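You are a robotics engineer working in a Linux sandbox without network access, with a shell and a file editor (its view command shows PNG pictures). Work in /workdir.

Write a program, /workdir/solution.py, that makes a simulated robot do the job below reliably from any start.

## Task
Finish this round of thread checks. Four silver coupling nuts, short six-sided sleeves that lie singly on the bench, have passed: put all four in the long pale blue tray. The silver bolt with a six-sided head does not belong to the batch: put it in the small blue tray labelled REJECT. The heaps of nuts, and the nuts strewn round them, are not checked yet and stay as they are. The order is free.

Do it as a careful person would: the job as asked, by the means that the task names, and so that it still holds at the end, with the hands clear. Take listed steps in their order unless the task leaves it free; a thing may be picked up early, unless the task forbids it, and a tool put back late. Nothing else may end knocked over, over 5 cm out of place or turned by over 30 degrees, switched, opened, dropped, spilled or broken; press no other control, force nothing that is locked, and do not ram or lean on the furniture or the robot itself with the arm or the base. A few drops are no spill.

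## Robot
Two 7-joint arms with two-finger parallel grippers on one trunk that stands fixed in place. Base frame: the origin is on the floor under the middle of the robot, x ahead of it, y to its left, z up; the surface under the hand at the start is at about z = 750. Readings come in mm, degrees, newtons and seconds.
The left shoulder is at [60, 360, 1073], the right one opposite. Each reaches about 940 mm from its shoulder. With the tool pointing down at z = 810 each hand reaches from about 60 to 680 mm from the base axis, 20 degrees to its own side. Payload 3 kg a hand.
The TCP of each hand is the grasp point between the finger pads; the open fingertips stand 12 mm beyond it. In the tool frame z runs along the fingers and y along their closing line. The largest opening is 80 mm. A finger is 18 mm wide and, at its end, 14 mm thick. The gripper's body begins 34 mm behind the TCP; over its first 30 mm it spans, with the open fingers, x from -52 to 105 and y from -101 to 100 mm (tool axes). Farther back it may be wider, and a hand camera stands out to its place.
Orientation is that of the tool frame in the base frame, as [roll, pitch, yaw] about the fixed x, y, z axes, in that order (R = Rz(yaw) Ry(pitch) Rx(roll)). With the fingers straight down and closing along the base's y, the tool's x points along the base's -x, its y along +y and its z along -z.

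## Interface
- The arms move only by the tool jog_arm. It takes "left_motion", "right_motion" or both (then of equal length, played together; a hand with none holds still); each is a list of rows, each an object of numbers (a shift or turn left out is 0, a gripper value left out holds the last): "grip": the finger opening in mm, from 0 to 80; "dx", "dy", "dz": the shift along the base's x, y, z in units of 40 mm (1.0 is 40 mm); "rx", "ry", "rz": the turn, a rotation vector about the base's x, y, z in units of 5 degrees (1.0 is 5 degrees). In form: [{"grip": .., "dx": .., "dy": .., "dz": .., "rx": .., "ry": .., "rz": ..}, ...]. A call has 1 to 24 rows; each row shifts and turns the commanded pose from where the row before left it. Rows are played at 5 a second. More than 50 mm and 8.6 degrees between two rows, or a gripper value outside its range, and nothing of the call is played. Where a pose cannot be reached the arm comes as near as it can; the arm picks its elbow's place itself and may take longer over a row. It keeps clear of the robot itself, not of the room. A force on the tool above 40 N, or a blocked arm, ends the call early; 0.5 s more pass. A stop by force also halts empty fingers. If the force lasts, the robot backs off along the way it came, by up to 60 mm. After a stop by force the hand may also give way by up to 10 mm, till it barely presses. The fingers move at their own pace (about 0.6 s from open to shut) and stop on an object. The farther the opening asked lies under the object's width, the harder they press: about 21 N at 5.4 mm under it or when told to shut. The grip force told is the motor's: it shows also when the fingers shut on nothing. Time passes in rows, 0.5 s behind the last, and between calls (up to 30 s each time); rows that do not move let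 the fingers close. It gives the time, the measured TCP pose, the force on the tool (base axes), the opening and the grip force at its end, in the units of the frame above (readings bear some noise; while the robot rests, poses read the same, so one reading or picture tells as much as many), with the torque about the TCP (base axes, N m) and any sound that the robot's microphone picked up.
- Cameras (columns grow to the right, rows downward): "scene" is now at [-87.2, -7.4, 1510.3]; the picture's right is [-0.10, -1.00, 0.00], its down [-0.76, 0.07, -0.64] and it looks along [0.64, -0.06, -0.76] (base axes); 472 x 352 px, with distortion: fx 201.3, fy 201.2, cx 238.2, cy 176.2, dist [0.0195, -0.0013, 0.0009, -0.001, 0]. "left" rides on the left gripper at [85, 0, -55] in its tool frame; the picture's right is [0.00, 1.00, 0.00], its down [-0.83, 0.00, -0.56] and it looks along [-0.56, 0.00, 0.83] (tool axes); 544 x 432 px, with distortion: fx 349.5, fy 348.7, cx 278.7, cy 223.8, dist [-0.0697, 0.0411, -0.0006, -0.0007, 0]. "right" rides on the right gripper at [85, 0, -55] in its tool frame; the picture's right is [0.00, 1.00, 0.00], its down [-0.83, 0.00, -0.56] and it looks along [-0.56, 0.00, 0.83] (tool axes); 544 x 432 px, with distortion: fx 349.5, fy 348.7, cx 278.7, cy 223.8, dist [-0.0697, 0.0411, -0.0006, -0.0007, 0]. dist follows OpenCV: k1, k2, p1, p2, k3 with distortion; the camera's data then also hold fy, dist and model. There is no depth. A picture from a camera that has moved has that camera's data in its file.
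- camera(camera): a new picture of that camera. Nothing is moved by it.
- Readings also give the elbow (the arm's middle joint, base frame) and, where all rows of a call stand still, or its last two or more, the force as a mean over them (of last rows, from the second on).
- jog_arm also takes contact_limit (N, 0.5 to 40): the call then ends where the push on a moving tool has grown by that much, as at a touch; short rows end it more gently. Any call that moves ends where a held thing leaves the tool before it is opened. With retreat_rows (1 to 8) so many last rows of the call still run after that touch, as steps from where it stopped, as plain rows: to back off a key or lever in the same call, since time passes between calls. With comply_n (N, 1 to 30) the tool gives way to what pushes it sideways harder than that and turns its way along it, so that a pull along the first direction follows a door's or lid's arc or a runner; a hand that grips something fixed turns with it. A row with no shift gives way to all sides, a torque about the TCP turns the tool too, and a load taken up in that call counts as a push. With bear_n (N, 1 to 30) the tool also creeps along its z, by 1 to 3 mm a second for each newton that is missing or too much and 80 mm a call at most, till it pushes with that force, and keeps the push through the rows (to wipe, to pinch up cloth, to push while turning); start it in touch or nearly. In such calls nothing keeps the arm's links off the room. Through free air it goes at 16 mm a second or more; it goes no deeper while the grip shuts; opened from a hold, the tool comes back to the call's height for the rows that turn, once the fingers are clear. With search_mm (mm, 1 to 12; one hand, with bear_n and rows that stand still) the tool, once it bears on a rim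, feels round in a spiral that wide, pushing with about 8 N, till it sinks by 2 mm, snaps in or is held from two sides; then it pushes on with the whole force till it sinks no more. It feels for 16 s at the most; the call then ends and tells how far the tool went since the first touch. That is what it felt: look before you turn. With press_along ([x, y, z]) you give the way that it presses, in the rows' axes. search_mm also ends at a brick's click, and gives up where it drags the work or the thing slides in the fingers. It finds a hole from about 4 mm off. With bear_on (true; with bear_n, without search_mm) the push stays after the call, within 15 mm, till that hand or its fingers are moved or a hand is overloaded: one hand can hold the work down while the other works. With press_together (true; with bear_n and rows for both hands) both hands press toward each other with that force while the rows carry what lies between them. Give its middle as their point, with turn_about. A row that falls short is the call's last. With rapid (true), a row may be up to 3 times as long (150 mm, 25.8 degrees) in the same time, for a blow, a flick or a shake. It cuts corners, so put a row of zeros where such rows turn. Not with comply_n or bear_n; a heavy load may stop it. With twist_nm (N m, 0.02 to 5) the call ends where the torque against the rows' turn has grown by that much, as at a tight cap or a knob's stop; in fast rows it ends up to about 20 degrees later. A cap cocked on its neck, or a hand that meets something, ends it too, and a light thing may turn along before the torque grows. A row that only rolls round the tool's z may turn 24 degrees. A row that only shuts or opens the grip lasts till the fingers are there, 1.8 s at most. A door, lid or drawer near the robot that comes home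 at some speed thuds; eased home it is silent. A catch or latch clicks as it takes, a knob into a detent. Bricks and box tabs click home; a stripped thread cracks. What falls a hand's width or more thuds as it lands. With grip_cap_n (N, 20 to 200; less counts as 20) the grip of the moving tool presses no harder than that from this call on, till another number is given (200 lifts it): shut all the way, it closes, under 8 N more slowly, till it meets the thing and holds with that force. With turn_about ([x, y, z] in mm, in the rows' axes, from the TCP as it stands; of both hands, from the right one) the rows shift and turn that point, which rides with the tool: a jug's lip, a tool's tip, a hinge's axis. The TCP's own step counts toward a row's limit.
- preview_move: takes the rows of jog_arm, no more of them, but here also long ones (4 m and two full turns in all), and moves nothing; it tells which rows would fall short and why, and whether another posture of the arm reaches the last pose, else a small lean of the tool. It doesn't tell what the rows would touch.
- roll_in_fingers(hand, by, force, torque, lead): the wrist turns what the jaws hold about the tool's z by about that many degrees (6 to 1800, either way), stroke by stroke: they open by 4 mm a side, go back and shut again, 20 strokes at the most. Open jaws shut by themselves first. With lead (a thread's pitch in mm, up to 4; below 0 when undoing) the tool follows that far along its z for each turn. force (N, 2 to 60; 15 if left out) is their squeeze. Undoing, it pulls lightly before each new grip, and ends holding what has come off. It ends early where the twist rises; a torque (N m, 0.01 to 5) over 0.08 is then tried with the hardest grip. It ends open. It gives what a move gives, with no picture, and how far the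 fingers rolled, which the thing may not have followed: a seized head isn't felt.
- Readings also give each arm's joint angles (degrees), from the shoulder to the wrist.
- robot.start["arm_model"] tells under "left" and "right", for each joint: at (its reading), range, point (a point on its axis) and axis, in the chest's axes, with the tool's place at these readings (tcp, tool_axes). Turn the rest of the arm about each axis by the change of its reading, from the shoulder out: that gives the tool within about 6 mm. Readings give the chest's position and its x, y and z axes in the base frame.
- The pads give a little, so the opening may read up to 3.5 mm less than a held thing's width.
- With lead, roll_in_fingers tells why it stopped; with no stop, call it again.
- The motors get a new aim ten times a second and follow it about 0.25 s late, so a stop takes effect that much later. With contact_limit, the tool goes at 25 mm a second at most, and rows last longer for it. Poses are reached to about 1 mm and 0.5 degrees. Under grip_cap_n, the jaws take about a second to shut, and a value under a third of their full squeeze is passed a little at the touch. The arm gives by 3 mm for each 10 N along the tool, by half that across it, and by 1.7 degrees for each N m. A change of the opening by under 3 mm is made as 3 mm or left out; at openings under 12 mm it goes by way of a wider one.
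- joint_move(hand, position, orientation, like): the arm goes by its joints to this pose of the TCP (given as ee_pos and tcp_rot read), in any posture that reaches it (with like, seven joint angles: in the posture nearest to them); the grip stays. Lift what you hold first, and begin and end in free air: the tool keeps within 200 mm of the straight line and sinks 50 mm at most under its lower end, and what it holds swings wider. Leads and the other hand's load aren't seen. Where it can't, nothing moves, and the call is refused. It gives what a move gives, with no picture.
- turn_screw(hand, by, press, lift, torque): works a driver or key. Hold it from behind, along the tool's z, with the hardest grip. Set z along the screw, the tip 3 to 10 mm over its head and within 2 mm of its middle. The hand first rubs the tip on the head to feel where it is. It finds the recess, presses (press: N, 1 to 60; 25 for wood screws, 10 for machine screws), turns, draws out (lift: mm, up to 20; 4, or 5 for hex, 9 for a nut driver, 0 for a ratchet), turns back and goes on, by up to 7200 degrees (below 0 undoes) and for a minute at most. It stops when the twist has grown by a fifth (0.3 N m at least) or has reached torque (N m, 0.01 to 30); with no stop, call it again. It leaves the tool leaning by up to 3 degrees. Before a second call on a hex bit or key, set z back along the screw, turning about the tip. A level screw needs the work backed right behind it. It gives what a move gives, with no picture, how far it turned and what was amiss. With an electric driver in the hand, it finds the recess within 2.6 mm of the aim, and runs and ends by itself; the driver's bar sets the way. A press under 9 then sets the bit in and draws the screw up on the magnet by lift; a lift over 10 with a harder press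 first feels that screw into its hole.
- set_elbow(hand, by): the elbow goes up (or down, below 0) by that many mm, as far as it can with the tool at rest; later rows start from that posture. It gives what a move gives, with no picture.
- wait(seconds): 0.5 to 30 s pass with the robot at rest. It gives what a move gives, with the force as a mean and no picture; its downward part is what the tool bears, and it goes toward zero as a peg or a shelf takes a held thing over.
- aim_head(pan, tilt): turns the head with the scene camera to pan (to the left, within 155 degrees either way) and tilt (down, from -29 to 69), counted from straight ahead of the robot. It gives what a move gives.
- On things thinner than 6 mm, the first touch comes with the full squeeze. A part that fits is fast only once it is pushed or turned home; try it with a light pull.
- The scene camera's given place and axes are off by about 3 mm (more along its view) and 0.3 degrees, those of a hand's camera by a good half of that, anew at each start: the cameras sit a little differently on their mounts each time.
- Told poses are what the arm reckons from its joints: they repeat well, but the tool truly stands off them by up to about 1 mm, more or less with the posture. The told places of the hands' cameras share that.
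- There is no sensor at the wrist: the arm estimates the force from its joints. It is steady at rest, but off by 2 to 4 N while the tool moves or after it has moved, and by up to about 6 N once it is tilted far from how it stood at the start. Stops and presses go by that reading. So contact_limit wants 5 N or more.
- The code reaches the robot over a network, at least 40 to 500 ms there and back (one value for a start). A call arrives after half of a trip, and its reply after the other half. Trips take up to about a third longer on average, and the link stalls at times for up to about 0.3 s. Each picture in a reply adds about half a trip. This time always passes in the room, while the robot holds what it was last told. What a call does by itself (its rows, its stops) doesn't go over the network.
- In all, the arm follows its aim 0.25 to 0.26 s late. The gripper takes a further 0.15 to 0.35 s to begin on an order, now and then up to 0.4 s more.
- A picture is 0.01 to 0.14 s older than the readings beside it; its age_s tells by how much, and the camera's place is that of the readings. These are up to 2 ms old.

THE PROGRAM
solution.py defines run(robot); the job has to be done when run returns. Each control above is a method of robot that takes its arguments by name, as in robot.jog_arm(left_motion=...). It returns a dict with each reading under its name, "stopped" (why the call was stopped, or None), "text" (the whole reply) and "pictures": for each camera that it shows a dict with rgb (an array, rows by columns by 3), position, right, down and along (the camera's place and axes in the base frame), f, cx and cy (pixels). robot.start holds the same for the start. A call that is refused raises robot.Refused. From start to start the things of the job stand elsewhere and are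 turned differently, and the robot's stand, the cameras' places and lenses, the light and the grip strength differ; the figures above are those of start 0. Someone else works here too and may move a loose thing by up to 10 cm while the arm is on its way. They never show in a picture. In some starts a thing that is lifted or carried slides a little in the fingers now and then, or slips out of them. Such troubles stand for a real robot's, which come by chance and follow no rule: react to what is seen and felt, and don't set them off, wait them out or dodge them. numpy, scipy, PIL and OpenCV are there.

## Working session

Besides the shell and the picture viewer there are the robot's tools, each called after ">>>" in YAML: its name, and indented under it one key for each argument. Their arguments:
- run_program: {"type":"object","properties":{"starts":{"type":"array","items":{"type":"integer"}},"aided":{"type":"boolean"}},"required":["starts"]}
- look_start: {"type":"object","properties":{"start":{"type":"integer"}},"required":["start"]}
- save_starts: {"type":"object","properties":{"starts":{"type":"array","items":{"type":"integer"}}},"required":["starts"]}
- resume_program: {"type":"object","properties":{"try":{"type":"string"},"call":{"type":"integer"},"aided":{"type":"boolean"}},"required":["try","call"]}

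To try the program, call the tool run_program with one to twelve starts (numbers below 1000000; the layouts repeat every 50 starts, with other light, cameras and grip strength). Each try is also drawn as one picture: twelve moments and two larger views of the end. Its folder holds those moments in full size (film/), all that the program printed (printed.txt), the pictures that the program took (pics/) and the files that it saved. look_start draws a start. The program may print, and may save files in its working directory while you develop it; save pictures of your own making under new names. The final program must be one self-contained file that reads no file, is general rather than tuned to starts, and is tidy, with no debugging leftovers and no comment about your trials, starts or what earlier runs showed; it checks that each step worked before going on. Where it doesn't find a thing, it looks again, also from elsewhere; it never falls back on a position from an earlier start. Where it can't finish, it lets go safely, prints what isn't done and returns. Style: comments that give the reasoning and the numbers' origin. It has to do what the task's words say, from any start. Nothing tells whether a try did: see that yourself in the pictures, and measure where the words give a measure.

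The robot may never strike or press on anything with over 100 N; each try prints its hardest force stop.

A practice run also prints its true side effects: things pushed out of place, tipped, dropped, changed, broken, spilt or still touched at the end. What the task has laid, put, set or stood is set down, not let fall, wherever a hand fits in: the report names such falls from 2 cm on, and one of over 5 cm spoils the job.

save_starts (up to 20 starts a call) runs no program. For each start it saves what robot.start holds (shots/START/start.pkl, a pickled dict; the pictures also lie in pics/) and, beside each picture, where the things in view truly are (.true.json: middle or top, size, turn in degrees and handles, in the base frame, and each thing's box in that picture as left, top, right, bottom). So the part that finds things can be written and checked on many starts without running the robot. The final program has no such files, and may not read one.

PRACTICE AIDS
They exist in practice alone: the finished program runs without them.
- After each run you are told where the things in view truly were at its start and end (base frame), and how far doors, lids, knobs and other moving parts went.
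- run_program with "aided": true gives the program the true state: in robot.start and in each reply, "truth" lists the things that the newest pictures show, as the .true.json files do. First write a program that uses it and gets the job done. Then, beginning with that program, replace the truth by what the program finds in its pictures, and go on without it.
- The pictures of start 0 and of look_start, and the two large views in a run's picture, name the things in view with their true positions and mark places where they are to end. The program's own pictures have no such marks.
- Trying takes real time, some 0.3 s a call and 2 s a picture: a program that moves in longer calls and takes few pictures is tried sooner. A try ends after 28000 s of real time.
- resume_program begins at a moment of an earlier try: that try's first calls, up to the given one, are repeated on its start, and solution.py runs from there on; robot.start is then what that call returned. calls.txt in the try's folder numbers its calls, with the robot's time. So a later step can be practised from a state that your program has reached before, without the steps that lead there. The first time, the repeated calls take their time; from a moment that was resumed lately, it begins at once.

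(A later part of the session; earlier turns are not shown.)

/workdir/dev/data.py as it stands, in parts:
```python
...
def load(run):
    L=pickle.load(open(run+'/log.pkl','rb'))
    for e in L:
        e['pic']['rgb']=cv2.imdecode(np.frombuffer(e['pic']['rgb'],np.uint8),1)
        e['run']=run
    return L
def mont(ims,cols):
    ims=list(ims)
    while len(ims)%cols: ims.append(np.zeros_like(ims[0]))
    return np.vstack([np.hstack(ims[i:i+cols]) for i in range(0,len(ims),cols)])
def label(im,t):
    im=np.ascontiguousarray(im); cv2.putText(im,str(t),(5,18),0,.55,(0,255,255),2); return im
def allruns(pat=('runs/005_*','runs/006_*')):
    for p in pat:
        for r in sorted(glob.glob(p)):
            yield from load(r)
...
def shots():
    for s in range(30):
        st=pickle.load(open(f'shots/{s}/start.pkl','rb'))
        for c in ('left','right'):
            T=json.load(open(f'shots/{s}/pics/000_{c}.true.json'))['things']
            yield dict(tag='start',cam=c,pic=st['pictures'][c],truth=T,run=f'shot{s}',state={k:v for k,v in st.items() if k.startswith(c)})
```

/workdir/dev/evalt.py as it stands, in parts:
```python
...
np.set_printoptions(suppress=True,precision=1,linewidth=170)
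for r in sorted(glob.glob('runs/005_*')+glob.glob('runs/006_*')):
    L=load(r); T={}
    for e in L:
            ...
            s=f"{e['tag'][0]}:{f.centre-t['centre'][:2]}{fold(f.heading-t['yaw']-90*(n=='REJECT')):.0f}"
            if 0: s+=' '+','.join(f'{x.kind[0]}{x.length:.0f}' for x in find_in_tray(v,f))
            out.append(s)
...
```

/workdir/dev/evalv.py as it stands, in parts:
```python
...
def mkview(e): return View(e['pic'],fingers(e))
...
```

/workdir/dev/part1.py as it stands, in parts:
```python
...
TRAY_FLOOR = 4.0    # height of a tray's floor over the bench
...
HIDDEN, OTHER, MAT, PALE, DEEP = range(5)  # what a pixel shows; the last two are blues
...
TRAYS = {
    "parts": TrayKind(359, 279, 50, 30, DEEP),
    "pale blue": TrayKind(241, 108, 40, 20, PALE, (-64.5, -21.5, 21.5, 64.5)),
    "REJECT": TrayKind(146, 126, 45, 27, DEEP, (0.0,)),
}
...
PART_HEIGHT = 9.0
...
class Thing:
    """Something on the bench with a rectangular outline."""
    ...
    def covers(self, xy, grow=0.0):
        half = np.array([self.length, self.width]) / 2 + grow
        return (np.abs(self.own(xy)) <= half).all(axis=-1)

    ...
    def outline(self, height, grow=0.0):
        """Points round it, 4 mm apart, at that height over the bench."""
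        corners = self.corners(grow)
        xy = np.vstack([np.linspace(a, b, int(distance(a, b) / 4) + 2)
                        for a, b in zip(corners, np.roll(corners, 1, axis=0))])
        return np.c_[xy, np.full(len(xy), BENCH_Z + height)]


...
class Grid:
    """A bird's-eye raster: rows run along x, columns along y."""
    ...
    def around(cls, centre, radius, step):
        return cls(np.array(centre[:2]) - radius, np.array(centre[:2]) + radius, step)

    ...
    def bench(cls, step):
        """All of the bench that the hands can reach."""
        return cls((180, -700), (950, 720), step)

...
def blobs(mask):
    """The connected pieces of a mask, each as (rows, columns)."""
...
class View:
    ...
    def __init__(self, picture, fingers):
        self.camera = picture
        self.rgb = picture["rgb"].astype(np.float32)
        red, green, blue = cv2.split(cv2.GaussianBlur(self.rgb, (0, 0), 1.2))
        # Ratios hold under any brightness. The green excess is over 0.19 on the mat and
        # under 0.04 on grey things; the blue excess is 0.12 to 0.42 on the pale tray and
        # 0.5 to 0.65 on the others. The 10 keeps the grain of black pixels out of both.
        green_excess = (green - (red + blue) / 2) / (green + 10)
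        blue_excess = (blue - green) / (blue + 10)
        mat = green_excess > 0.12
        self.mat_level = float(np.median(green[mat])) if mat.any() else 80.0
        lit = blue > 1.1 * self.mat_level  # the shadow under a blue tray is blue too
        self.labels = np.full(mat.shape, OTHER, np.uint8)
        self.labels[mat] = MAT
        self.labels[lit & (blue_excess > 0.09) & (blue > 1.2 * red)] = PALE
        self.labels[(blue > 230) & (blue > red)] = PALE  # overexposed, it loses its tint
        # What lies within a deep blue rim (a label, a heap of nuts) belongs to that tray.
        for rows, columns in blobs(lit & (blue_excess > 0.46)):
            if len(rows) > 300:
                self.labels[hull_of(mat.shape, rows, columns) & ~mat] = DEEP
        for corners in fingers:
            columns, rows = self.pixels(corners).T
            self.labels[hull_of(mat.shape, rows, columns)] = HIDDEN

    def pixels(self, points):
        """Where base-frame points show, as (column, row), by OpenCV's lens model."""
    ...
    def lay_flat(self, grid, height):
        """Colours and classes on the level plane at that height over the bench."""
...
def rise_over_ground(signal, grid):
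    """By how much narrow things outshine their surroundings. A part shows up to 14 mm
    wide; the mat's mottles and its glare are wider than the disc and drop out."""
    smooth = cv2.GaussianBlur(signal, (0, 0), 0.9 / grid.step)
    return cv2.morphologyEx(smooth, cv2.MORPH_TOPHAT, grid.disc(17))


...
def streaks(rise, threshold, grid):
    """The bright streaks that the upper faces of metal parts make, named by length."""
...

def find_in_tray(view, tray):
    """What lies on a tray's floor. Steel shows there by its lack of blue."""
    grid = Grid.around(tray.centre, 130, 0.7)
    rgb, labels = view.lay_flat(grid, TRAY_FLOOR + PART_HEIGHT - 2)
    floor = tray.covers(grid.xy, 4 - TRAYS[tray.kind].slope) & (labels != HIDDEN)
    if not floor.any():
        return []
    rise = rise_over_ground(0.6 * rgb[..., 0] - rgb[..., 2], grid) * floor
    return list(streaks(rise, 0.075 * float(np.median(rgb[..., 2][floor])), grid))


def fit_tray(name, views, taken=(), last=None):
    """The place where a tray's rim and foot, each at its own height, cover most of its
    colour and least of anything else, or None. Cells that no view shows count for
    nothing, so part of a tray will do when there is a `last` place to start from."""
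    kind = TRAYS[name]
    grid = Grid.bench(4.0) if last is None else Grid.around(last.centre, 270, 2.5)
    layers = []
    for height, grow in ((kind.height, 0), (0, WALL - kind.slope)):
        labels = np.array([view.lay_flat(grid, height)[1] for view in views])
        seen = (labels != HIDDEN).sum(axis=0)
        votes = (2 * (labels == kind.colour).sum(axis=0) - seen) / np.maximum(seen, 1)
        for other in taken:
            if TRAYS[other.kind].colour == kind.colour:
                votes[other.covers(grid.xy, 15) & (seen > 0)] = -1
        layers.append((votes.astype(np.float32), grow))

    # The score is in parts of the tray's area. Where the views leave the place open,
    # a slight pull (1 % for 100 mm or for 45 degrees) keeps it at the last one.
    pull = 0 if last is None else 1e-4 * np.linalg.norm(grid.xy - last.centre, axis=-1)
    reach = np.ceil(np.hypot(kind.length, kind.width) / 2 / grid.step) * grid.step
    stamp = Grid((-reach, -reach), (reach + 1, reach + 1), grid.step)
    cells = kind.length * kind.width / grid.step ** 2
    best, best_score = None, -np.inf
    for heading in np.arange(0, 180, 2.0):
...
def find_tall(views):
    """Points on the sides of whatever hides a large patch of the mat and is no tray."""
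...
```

```bash
cd /workdir && cat > dev/rim2.py <<'EOF'
import sys; sys.path.insert(0,'dev')
from evalv import *
out={}
ents=[e for e in allruns() if e['tag'] in('survey','after','overtray')]+list(shots())
for e in ents:
    v=mkview(e)
    for t in e['truth']:
        if 'tray' not in t['name']: continue
        th=Thing('',np.array(t['centre'][:2]),t['yaw'],*t['size'][:2])
        P=np.vstack([th.outline(t['size'][2],-8)]+([th.outline(20,-14),th.outline(4,-30)] if 'pale' in t['name'] else []))
        if ((P-e['pic']['position'])@e['pic']['along']).min()<20: continue
        uv=v.pixels(P).astype(int); ok=(uv[:,0]>3)&(uv[:,0]<540)&(uv[:,1]>3)&(uv[:,1]<428); uv=uv[ok]
        uv=uv[np.isin(v.labels[uv[:,1],uv[:,0]],(PALE,DEEP))]
        if len(uv)<40: continue
        c=cv2.GaussianBlur(v.rgb,(0,0),1.2)[uv[:,1],uv[:,0]]
        out.setdefault('pale' if 'pale' in t['name'] else 'deep',[]).append(c)
import matplotlib; 
EOF
sed -i '$d' dev/rim2.py; cat >> dev/rim2.py <<'EOF'
np.set_printoptions(suppress=True,precision=2)
for k in out:
    c=np.vstack(out[k]); r,g,b=c.T
    print(k)
    for lo,hi in ((60,120),(120,160),(160,200),(200,230),(230,256)):
        m=(b>=lo)&(b<hi)
        if m.sum()>10: print('  ',lo,hi,m.sum(),'r/b',np.percentile(r[m]/b[m],(0.1,1,10,50,90,99)),'bx',np.percentile(((b-g)/(b+10))[m],(1,10,50,90,99,99.9)))
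EOF
python dev/rim2.py
```

```text
deep
   60 120 110 r/b [0.06 0.06 0.14 0.26 0.53 0.78] bx [0.1  0.13 0.31 0.57 0.61 0.62]
   120 160 536 r/b [0.07 0.09 0.17 0.26 0.38 0.62] bx [0.16 0.26 0.44 0.56 0.61 0.62]
   160 200 2489 r/b [0.1  0.12 0.16 0.2  0.33 0.44] bx [0.27 0.38 0.53 0.59 0.61 0.63]
   200 230 7410 r/b [0.11 0.13 0.16 0.2  0.29 0.41] bx [0.36 0.46 0.53 0.58 0.6  0.62]
   230 256 14291 r/b [0.14 0.16 0.18 0.22 0.29 0.42] bx [0.36 0.45 0.52 0.57 0.59 0.6 ]
pale
   60 120 374 r/b [0.18 0.23 0.38 0.43 0.49 0.54] bx [0.11 0.31 0.37 0.41 0.52 0.56]
   120 160 3528 r/b [0.27 0.37 0.41 0.49 0.54 0.58] bx [0.18 0.28 0.32 0.39 0.42 0.52]
   160 200 11999 r/b [0.27 0.37 0.42 0.5  0.56 0.66] bx [0.22 0.26 0.3  0.37 0.42 0.51]
   200 230 17714 r/b [0.36 0.4  0.44 0.53 0.61 0.72] bx [0.13 0.23 0.28 0.35 0.39 0.43]
   230 256 29285 r/b [0.38 0.41 0.5  0.58 0.71 0.81] bx [0.05 0.13 0.24 0.3  0.37 0.4 ]
```

View /workdir/dev/p.png

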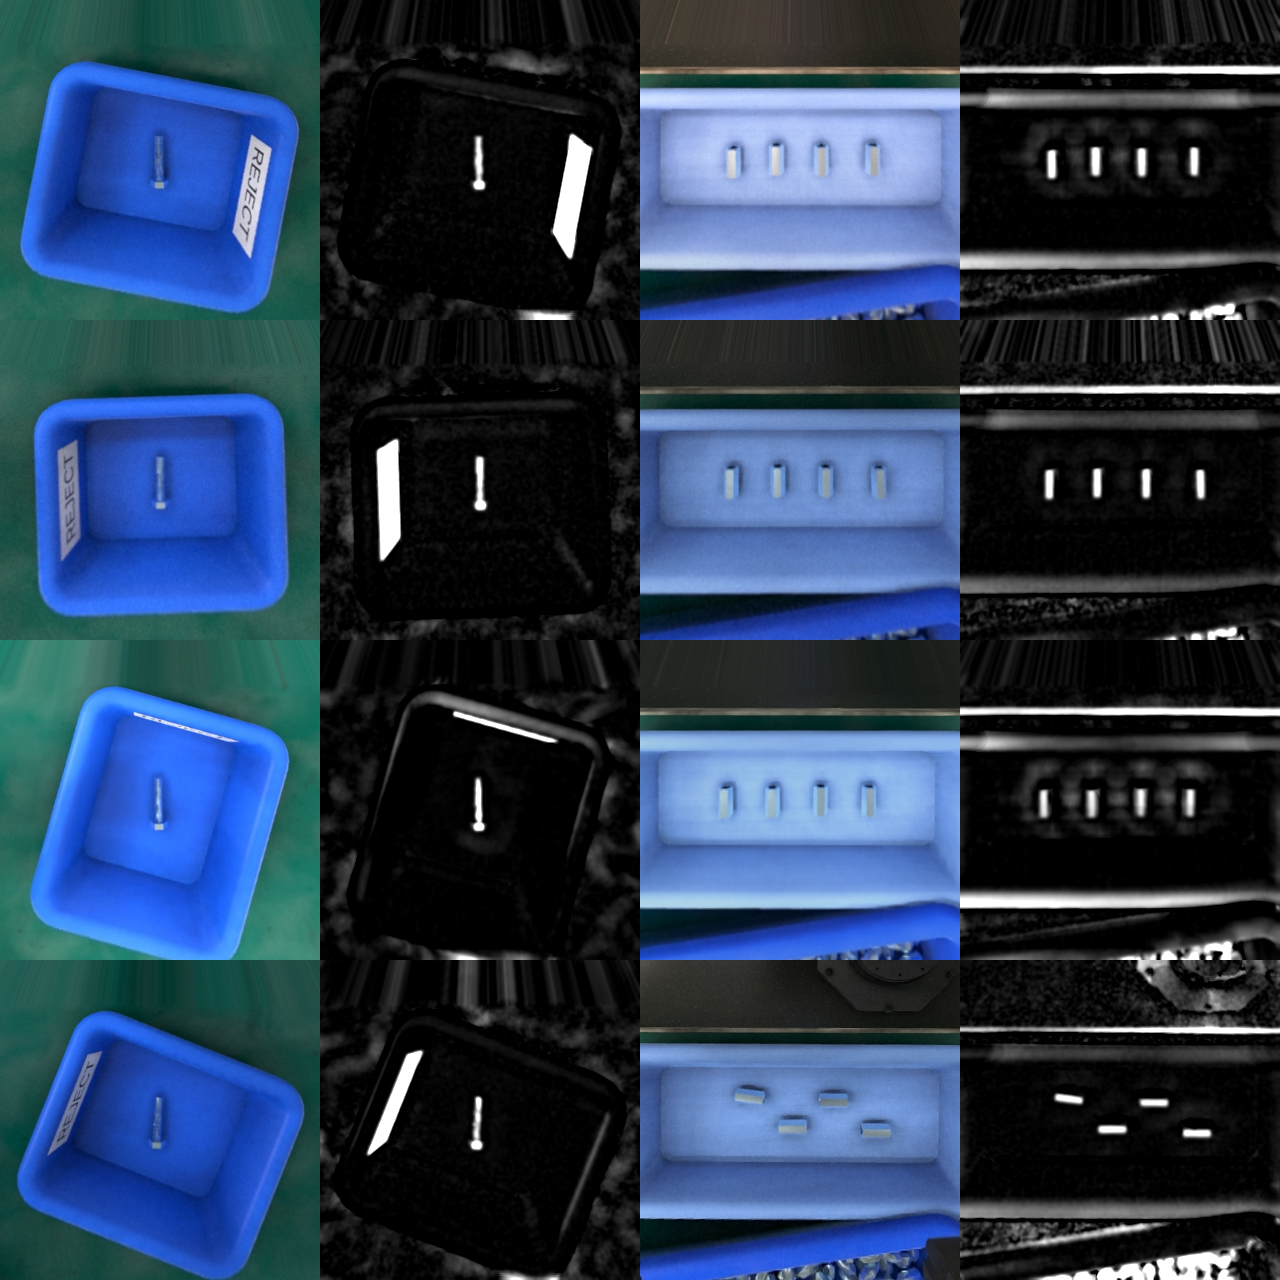

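```bash
cd /workdir && python - <<'EOF'
s=open('dev/part1.py').read()
s=s.replace('''        for rows, columns in blobs(lit & (blue_excess > 0.46)):
''','''        deep = (blue_excess > 0.46) | ((blue > 200) & (red < 0.34 * blue))
        for rows, columns in blobs(lit & deep):
''')
s=s.replace('''        # What lies within a deep blue rim (a label, a heap of nuts) belongs to that tray.
''','''        # Where blue is near its limit, red tells the trays apart: under 0.3 of it, or over
        # 0.38. What lies within a deep blue rim (a label, a heap) belongs to that tray.
''')
a=s.index('def find_in_tray'); b=s.index('def fit_tray')
s=s[:a]+'''def find_in_tray(view, tray):
    """What lies on a tray's floor. Steel is greyer than the plastic by 0.17 or more in
    this ratio, which shadows leave nearly unchanged."""
    grid = Grid.around(tray.centre, 130, 0.7)
    rgb, labels = view.lay_flat(grid, TRAY_FLOOR + PART_HEIGHT - 2)
    floor = tray.covers(grid.xy, 3 - TRAYS[tray.kind].slope) & (labels != HIDDEN)
    greyness = (rgb[..., 0] + rgb[..., 1]) / 2 / (rgb[..., 2] + 10)
    return list(streaks(rise_over_ground(greyness, grid) * floor, 0.07, grid))


'''+s[b:]
s=s.replace('''        layers.append((votes.astype(np.float32), grow))
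''','''        # The foot can only speak against a place. It tells the outer wall from the rim.
        layers.append((np.minimum(votes, 1 if height else 0).astype(np.float32), grow))
''')
open('dev/part1.py','w').write(s)
s=open('dev/evalt.py').read()
s=s.replace("if 0: s+=","if e['tag']=='after': s+=")
s=s.replace("for r in sorted(glob.glob('runs/005_*')+glob.glob('runs/006_*')):\n","import multiprocessing as mp,io,contextlib\ncv2.setNumThreads(1)\ndef one(r):\n  o=io.StringIO()\n  with contextlib.redirect_stdout(o):\n")
s+="  return o.getvalue()\nwith mp.Pool(6) as p: print(''.join(p.map(one,sorted(glob.glob('runs/005_*')+glob.glob('runs/006_*')))))\n"
open('dev/evalt.py','w').write(s)
EOF
nproc; time python dev/evalt.py
```

```text
2
005_start0 | parts: [-5.  0.] -1 | pale blue: [-2.  1.] 0 | REJECT: [-10.  -3.] 0 | 7.0s | 1116
      o:[-5. -3.]0 a:[-5. -3.]1 b37 o:[-4.5  3.5]0 a:[-2.  -1.5]0 n20 o:[-4.5  3.5]0 a:[-2.  -1.5]0 o25,n20,n20 o:[-2. -4.]2 a:[-2.  -1.5]0 o31,n20,n20,n20 o:[-2. -4.]2 a:[-2.  -1.5]0 o33,n20,n20,n20,n20
005_start1 | parts: [1. 0.] 1 | pale blue: [0. 1.] 0 | REJECT: [-3. -3.] 0 | 6.8s | 1740
      o:[-3.  2.]0 a:[-0.5 -0.5]0 b38 o:[0. 1.]-2 a:[-2.5  1. ]0 o21,n20 o:[-2.5 -1.5]0 a:[0. 1.]0 n20,n20 o:[0. 1.]2 a:[0. 1.]0 n20,n21,n21 o:[0. 1.]2 a:[0. 1.]0 n20,n20,n20,n20
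005_start10 | parts: [-1.  2.] -1 | pale blue: [-2.  3.] 0 | REJECT: [-3. -3.] 0 | 7.2s | 996
      o:[ 2.  -0.5]0 a:[ 2.  -0.5]0 b36 o:[3.  0.5]-2 a:[0.5 1.8]0 o197,n20 o:[0.5 3. ]0 a:[0.5 1.8]0 o207,n20,n20 o:[ 3. -2.]2 a:[0.5 0.5]0 o207,n20,n20,n20 o:[3.  0.5]2 a:[0.5 0.5]0 o207,n20,n20,n20,n20
005_start11 | parts: [-5. -2.] -1 | pale blue: [-2. -1.] 0 | REJECT: [-3. -3.] 1 | 7.0s | 1014
      o:[-0.5 -0.5]1 a:[-0.5 -0.5]1 b36 o:[-4.5  4. ]0 a:[-2.   0.5]0 o32,n19 o:[-4.5  5.5]0 a:[-2.   0.5]0 o45,n20,n20 o:[-4.5 -4.5]0 a:[-2.   0.5]0 o29,n19,n19,n20 o:[-4.5 -4.5]0 a:[-2.   0.5]0 n20,n20,n20,n20
005_start12 | parts: [-7. -2.] -1 | pale blue: [-4. -1.] 0 | REJECT: [-2. -1.] 2 | 6.9s | 2742
      o:[0.5 1.5]0 a:[ 0.5 -1.5]0 b36 o:[-4.   1.5]0 a:[-1.5 -1. ]0 o65,o62,n20 o:[-4.   6.5]0 a:[-1.5 -2.2]0 o75,o86,n20,n20,o9 o:[-4.  -8.5]0 a:[-1.5  1.5]0 o46,o51,n20,n20,n20 o:[-4. -6.]-2 a:[-1.5 -0.5]0 o51,o58,n20,n19,n19,n19
005_start2 | parts: [-3. -2.] -1 | pale blue: [-4. -1.] 0 | REJECT: [-4. -1.] -1 | 7.1s | 1254
      o:[-1.5 -1. ]-1 a:[-1.5 -1. ]-1 b37 o:[-4. -1.]0 a:[-4.  0.]2 n20 o:[-4.   1.2]0 a:[-4.  0.]0 n20,n20 o:[-1.5 -5. ]2 a:[-4.  -2.5]0 o50,n20,n20,n20 o:[-1.5 -2.5]2 a:[-1.5 -2.5]0 o25,n20,n20,n20,n20
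005_start4 | parts: [-7. -4.] -1 | pale blue: [-4. -1.] 0 | REJECT: [-10.   0.] 0 | 8.3s | 1230
      o:[0.  2.5]0 a:[-5.  -2.5]0 b36 o:[-4. -1.]0 a:[-1.5 -1. ]0 n20 o:[-4. -1.]0 a:[-1.5 -1. ]0 n20,n20 o:[-4. -6.]0 a:[-1.5 -3.5]0 n20,n20,n19 o:[-1.5 -6. ]2 a:[-1.5 -1. ]0 n20,n20,n20,n20
005_start5 | parts: [-5.  2.] -1 | pale blue: [-2.  3.] 0 | REJECT: [-1. -1.] 1 | 8.0s | 1002
      o:[-1. -1.]1 a:[ 0.5 -1. ]1 b38 o:[-2.  3.]-2 a:[-2.   0.5]0 o65,o61,n20 o:[-2.  3.]0 a:[-2.   0.5]0 o207,o8,n20,n20,o11 o:[-4.5 -2. ]0 a:[-2.   0.5]0 o75,o50,n20,n20,n20 o:[-2. -2.]2 a:[-2.   0.5]0 o63,o36,n20,n20,n20,n20
005_start6 | parts: [-3.  2.] -1 | pale blue: [-4. -1.] 0 | REJECT: [-6.  3.] 0 | 8.2s | 858
      o:[1.5 0.5]0 a:[-1.   0.5]0 b36 o:[-1.5  1.5]-2 a:[-1.5 -1. ]0 o64,n20 o:[-4.   1.5]0 a:[-1.5 -1. ]0 o63,o28,n20,n20 o:[-1.5 -3.5]2 a:[-1.5 -1. ]0 o31,n20,n20,n20 o:[-1.5 -3.5]2 a:[-1.5  0. ]0 o64,o32,n20,n20,n20,n20
005_start7 | parts: [-11.   2.] -1 | pale blue: [-8.  3.] 0 | REJECT: [-2. -2.] 1 | 8.2s | 2442
      o:[0.5 0.5]-1 a:[ 0.5 -2. ]1 b37 o:[-8.  3.]0 a:[-5.5  5.5]0 o28,o46,o14,n20 o:[-8.  3.]0 a:[-5.5  0.5]0 o43,o93,o20,n20,n20,o12 o:[-5.5 -4.5]2 a:[-5.5  0.5]0 o42,o90,n20,n19,n19,o10,o9 o:[-5.5 -2. ]0 a:[-5.5  0.5]0 o79,o125,o9,o14,o11,n20,n20,n19,n19,o12,o11,o11
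005_start8 | parts: [-7.  0.] -1 | pale blue: [-4.  1.] 0 | REJECT: [-4.  2.] 1 | 8.0s | 1242
      o:[-4.  0.]-2 a:[-4.  0.]0 b37 o:[-6.5  3.5]0 a:[-4.  1.]0 n20 o:[-6.5  3.5]0 a:[-6.5  4.5]0 o13,n20,n20 o:[-6.5 -5.5]0 a:[-6.5 -3. ]0 n20,n20,n20 o:[-6.5 -3. ]0 a:[-4. -3.]0 n20,n20,n20,n20
005_start9 | parts: [-1.  2.] -1 | pale blue: [-2.  3.] 0 | REJECT: [ 2. -4.] 1 | 8.1s | 996
      o:[4.5 1. ]1 a:[-0.5 -4. ]-1 b36 o:[0.5 0.5]-2 a:[-2.   1.8]0 o46,n21 o:[-2.   0.5]0 a:[-2.   1.5]0 b36,n20,n20 o:[ 0.5 -1. ]2 a:[0.5 3. ]0 o30,n20,n20,n20 o:[0.5 0.5]2 a:[0.5 0.5]0 n20,n20,n20,n20
006_start20 | parts: [-7.  0.] 1 | pale blue: [-4.  1.] 0 | REJECT: [-3.  1.] 0 | 8.7s | 1608
      o:[-0.5  3.5]0 a:[-0.5  1. ]0 b37 o:[-4.   3.5]0 a:[-1.5 -0.2]0 n20 o:[-1.5  6. ]0 a:[-4.  1.]0 n20,n20 o:[-4.  1.]0 a:[-4.  1.]0 n20,n20,n20 o:[-1.5 -4. ]0 a:[-1.5  1. ]0 n20,n20,n20,n20
006_start23 | parts: [-3.  4.] -1 | pale blue: [-4.  1.] 0 | REJECT: [-6.  3.] -2 | 8.2s | 1260
      o:[-1.   0.5]-2 a:[-2.   0.5]0 b37 o:[1. 1.]0 a:[-1.5  1. ]0 o31,n20 o:[-1.5  1. ]0 a:[-1.5  1. ]0 o99,o93,o22,n20,o8,n20 o:[-1.5 -1.5]2 a:[-1.5  1. ]0 o99,o94,o25,n19,n20,o9,n20 o:[-1.5 -1.5]0 a:[-1.5  1. ]0 o207,o24,n20,n20,o9,n20,n20
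006_start26 | parts: [-9.  4.] -1 | pale blue: [-2.  1.] 0 | REJECT: [-5.  2.] -1 | 8.1s | 1230
      o:[-3.8 -3. ]1 a:[-5.  -0.5]1 b36 o:[-4.5  3.5]0 a:[-2.  1.]0 o43,n19 o:[-2.  12.2]0 a:[-2.  1.]0 o52,n20,n20 o:[-4.5 -9. ]0 a:[-2.  1.]0 o43,n19,n20,n20 o:[-4.5 -6.5]-2 a:[-2.  1.]0 o54,n18,n20,n20,n20
006_start27 | parts: [-3.  0.] 1 | pale blue: [0. 1.] 0 | REJECT: [-3.  1.] 0 | 8.6s | 1212
      o:[ 9.5 -1.5]-90 a:[-0.5 -0.2]0 b36 o:[-2.5  1. ]0 a:[ 0.  -1.5]0 n20 o:[0. 1.]0 a:[ 0.  -1.5]0 n20,n20 o:[-2.5  1. ]0 a:[ 0.  -1.5]0 n20,n20,n20 o:[ 0.  -1.5]0 a:[ 0.  -0.2]0 n20,n20,n20,n20
006_start28 | parts: [-3.  2.] -1 | pale blue: [0. 3.] 0 | REJECT: [-3.  0.] 0 | 8.3s | 1242
      o:[-0.5  0. ]0 a:[-0.5  0. ]0 b37 o:[-2.5  3. ]0 a:[0.  0.5]0 n20 o:[0. 8.]0 a:[0.  0.5]0 n20,n20 o:[-2.5  3. ]0 a:[0.  0.5]0 n20,n20,n20 o:[ 0.  -4.5]0 a:[ 0. -2.]0 n20,n20,n19,n20
006_start58 | parts: [1. 0.] 1 | pale blue: [0. 1.] 0 | REJECT: [0. 6.] 1 | 8.6s | 1296
      o:[2.5 2.5]-2 a:[0.  3.5]0 b36 o:[ 0.  -1.5]0 a:[ 2.5 -1.5]0 n20 o:[0. 1.]0 a:[ 2.5 -1.5]0 n20,n20 o:[0.  2.2]0 a:[ 2.5 -1.5]0 n20,n20,n20 o:[ 2.5 -1.5]2 a:[ 2.5 -1.5]0 n20,n20,n20,n20

real	1m21.190s
user	2m40.295s
sys	0m0.891s
```

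```bash
cd /workdir && python - <<'EOF'
import sys; sys.path.insert(0,'dev')
from evalv import *
import sys
A=[]
for s in range(30):
    st=pickle.load(open(f'shots/{s}/start.pkl','rb'))
    A.append([*st['chest position'],*st['left_ee_pos'],*st['right_ee_pos'],*np.abs(st['left_tcp_rot']),*np.abs(st['right_tcp_rot'])])
np.set_printoptions(suppress=True,precision=1,linewidth=170)
print(np.min(A,0)); print(np.max(A,0)); print(sys.version)
print(st['arm_model']['left'] if not isinstance(st['arm_model']['left'],dict) else {k:(v if k!='joints' else v[:2]) for k,v in st['arm_model']['left'].items()})
ims=[]
for r in ['runs/005_start%d'%i for i in (0,1,7,8,12)]+['runs/006_start20']:
    L=load(r); V=[mkview(e) for e in L if e['tag']=='survey']
    g=Grid.bench(2.5); im=np.zeros(g.xy.shape[:2]+(3,),np.uint8)
    for v in V:
        rgb,lab=v.lay_flat(g,0); im[lab>0]=rgb[lab>0][:,::-1]
    for p in find_tall(V):
        i,j=((p[:2]-g.low)/g.step).astype(int); im[min(i,im.shape[0]-1),min(j,im.shape[1]-1)]=(0,0,255)
    ims.append(label(im,r[5:]))
cv2.imwrite('dev/p.png',mont(ims,3))
EOF
```

```text
[  -0.3   -0.2 1072.7  401.5  159.4 1013.   406.  -284.6 1007.1  179.9    0.   179.8  179.9    0.   179.8]
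[   0.4    0.2 1073.2  629.4  440.6 1110.   689.7  -54.9 1106.   180.     0.2  180.   180.     0.2  180. ]
3.13.15 (main, Aug  5 2026, 12:25:43) [GCC 15.3.0]
{'at': [8.56, -7.74, 6.12, 136.64, 1.07, 51.09, 13.94], 'range': [[-164.0, 164.0], [-99.0, 99.0], [-164.0, 164.0], [6.0, 174.0], [-164.0, 164.0], [-33.0, 179.0], [-209.0, 119.0]], 'point': [[60.0, 360.0, 0.0], [60.0, 360.0, 0.0], [17.9, 366.3, 313.1], [97.0, 345.5, 324.2], [436.8, 259.5, 147.0], [436.8, 259.5, 147.0], [522.1, 238.3, 40.0]], 'axis': [[0.0, 0.0, -1.0], [0.1489, 0.9889, 0.0], [0.1332, -0.0201, -0.9909], [0.2524, 0.9675, 0.0144], [-0.7549, 0.1877, 0.6284], [0.2411, 0.9705, -0.0002], [0.0005, 0.0001, 1.0]], 'slides': [False, False, False, False, False, False, False], 'tcp': [522.1, 238.3, -60.0], 'tool_axes': [[-1.0, 0.0002, 0.0005], [0.0002, 1.0, -0.0001], [-0.0005, -0.0001, -1.0]]}
```

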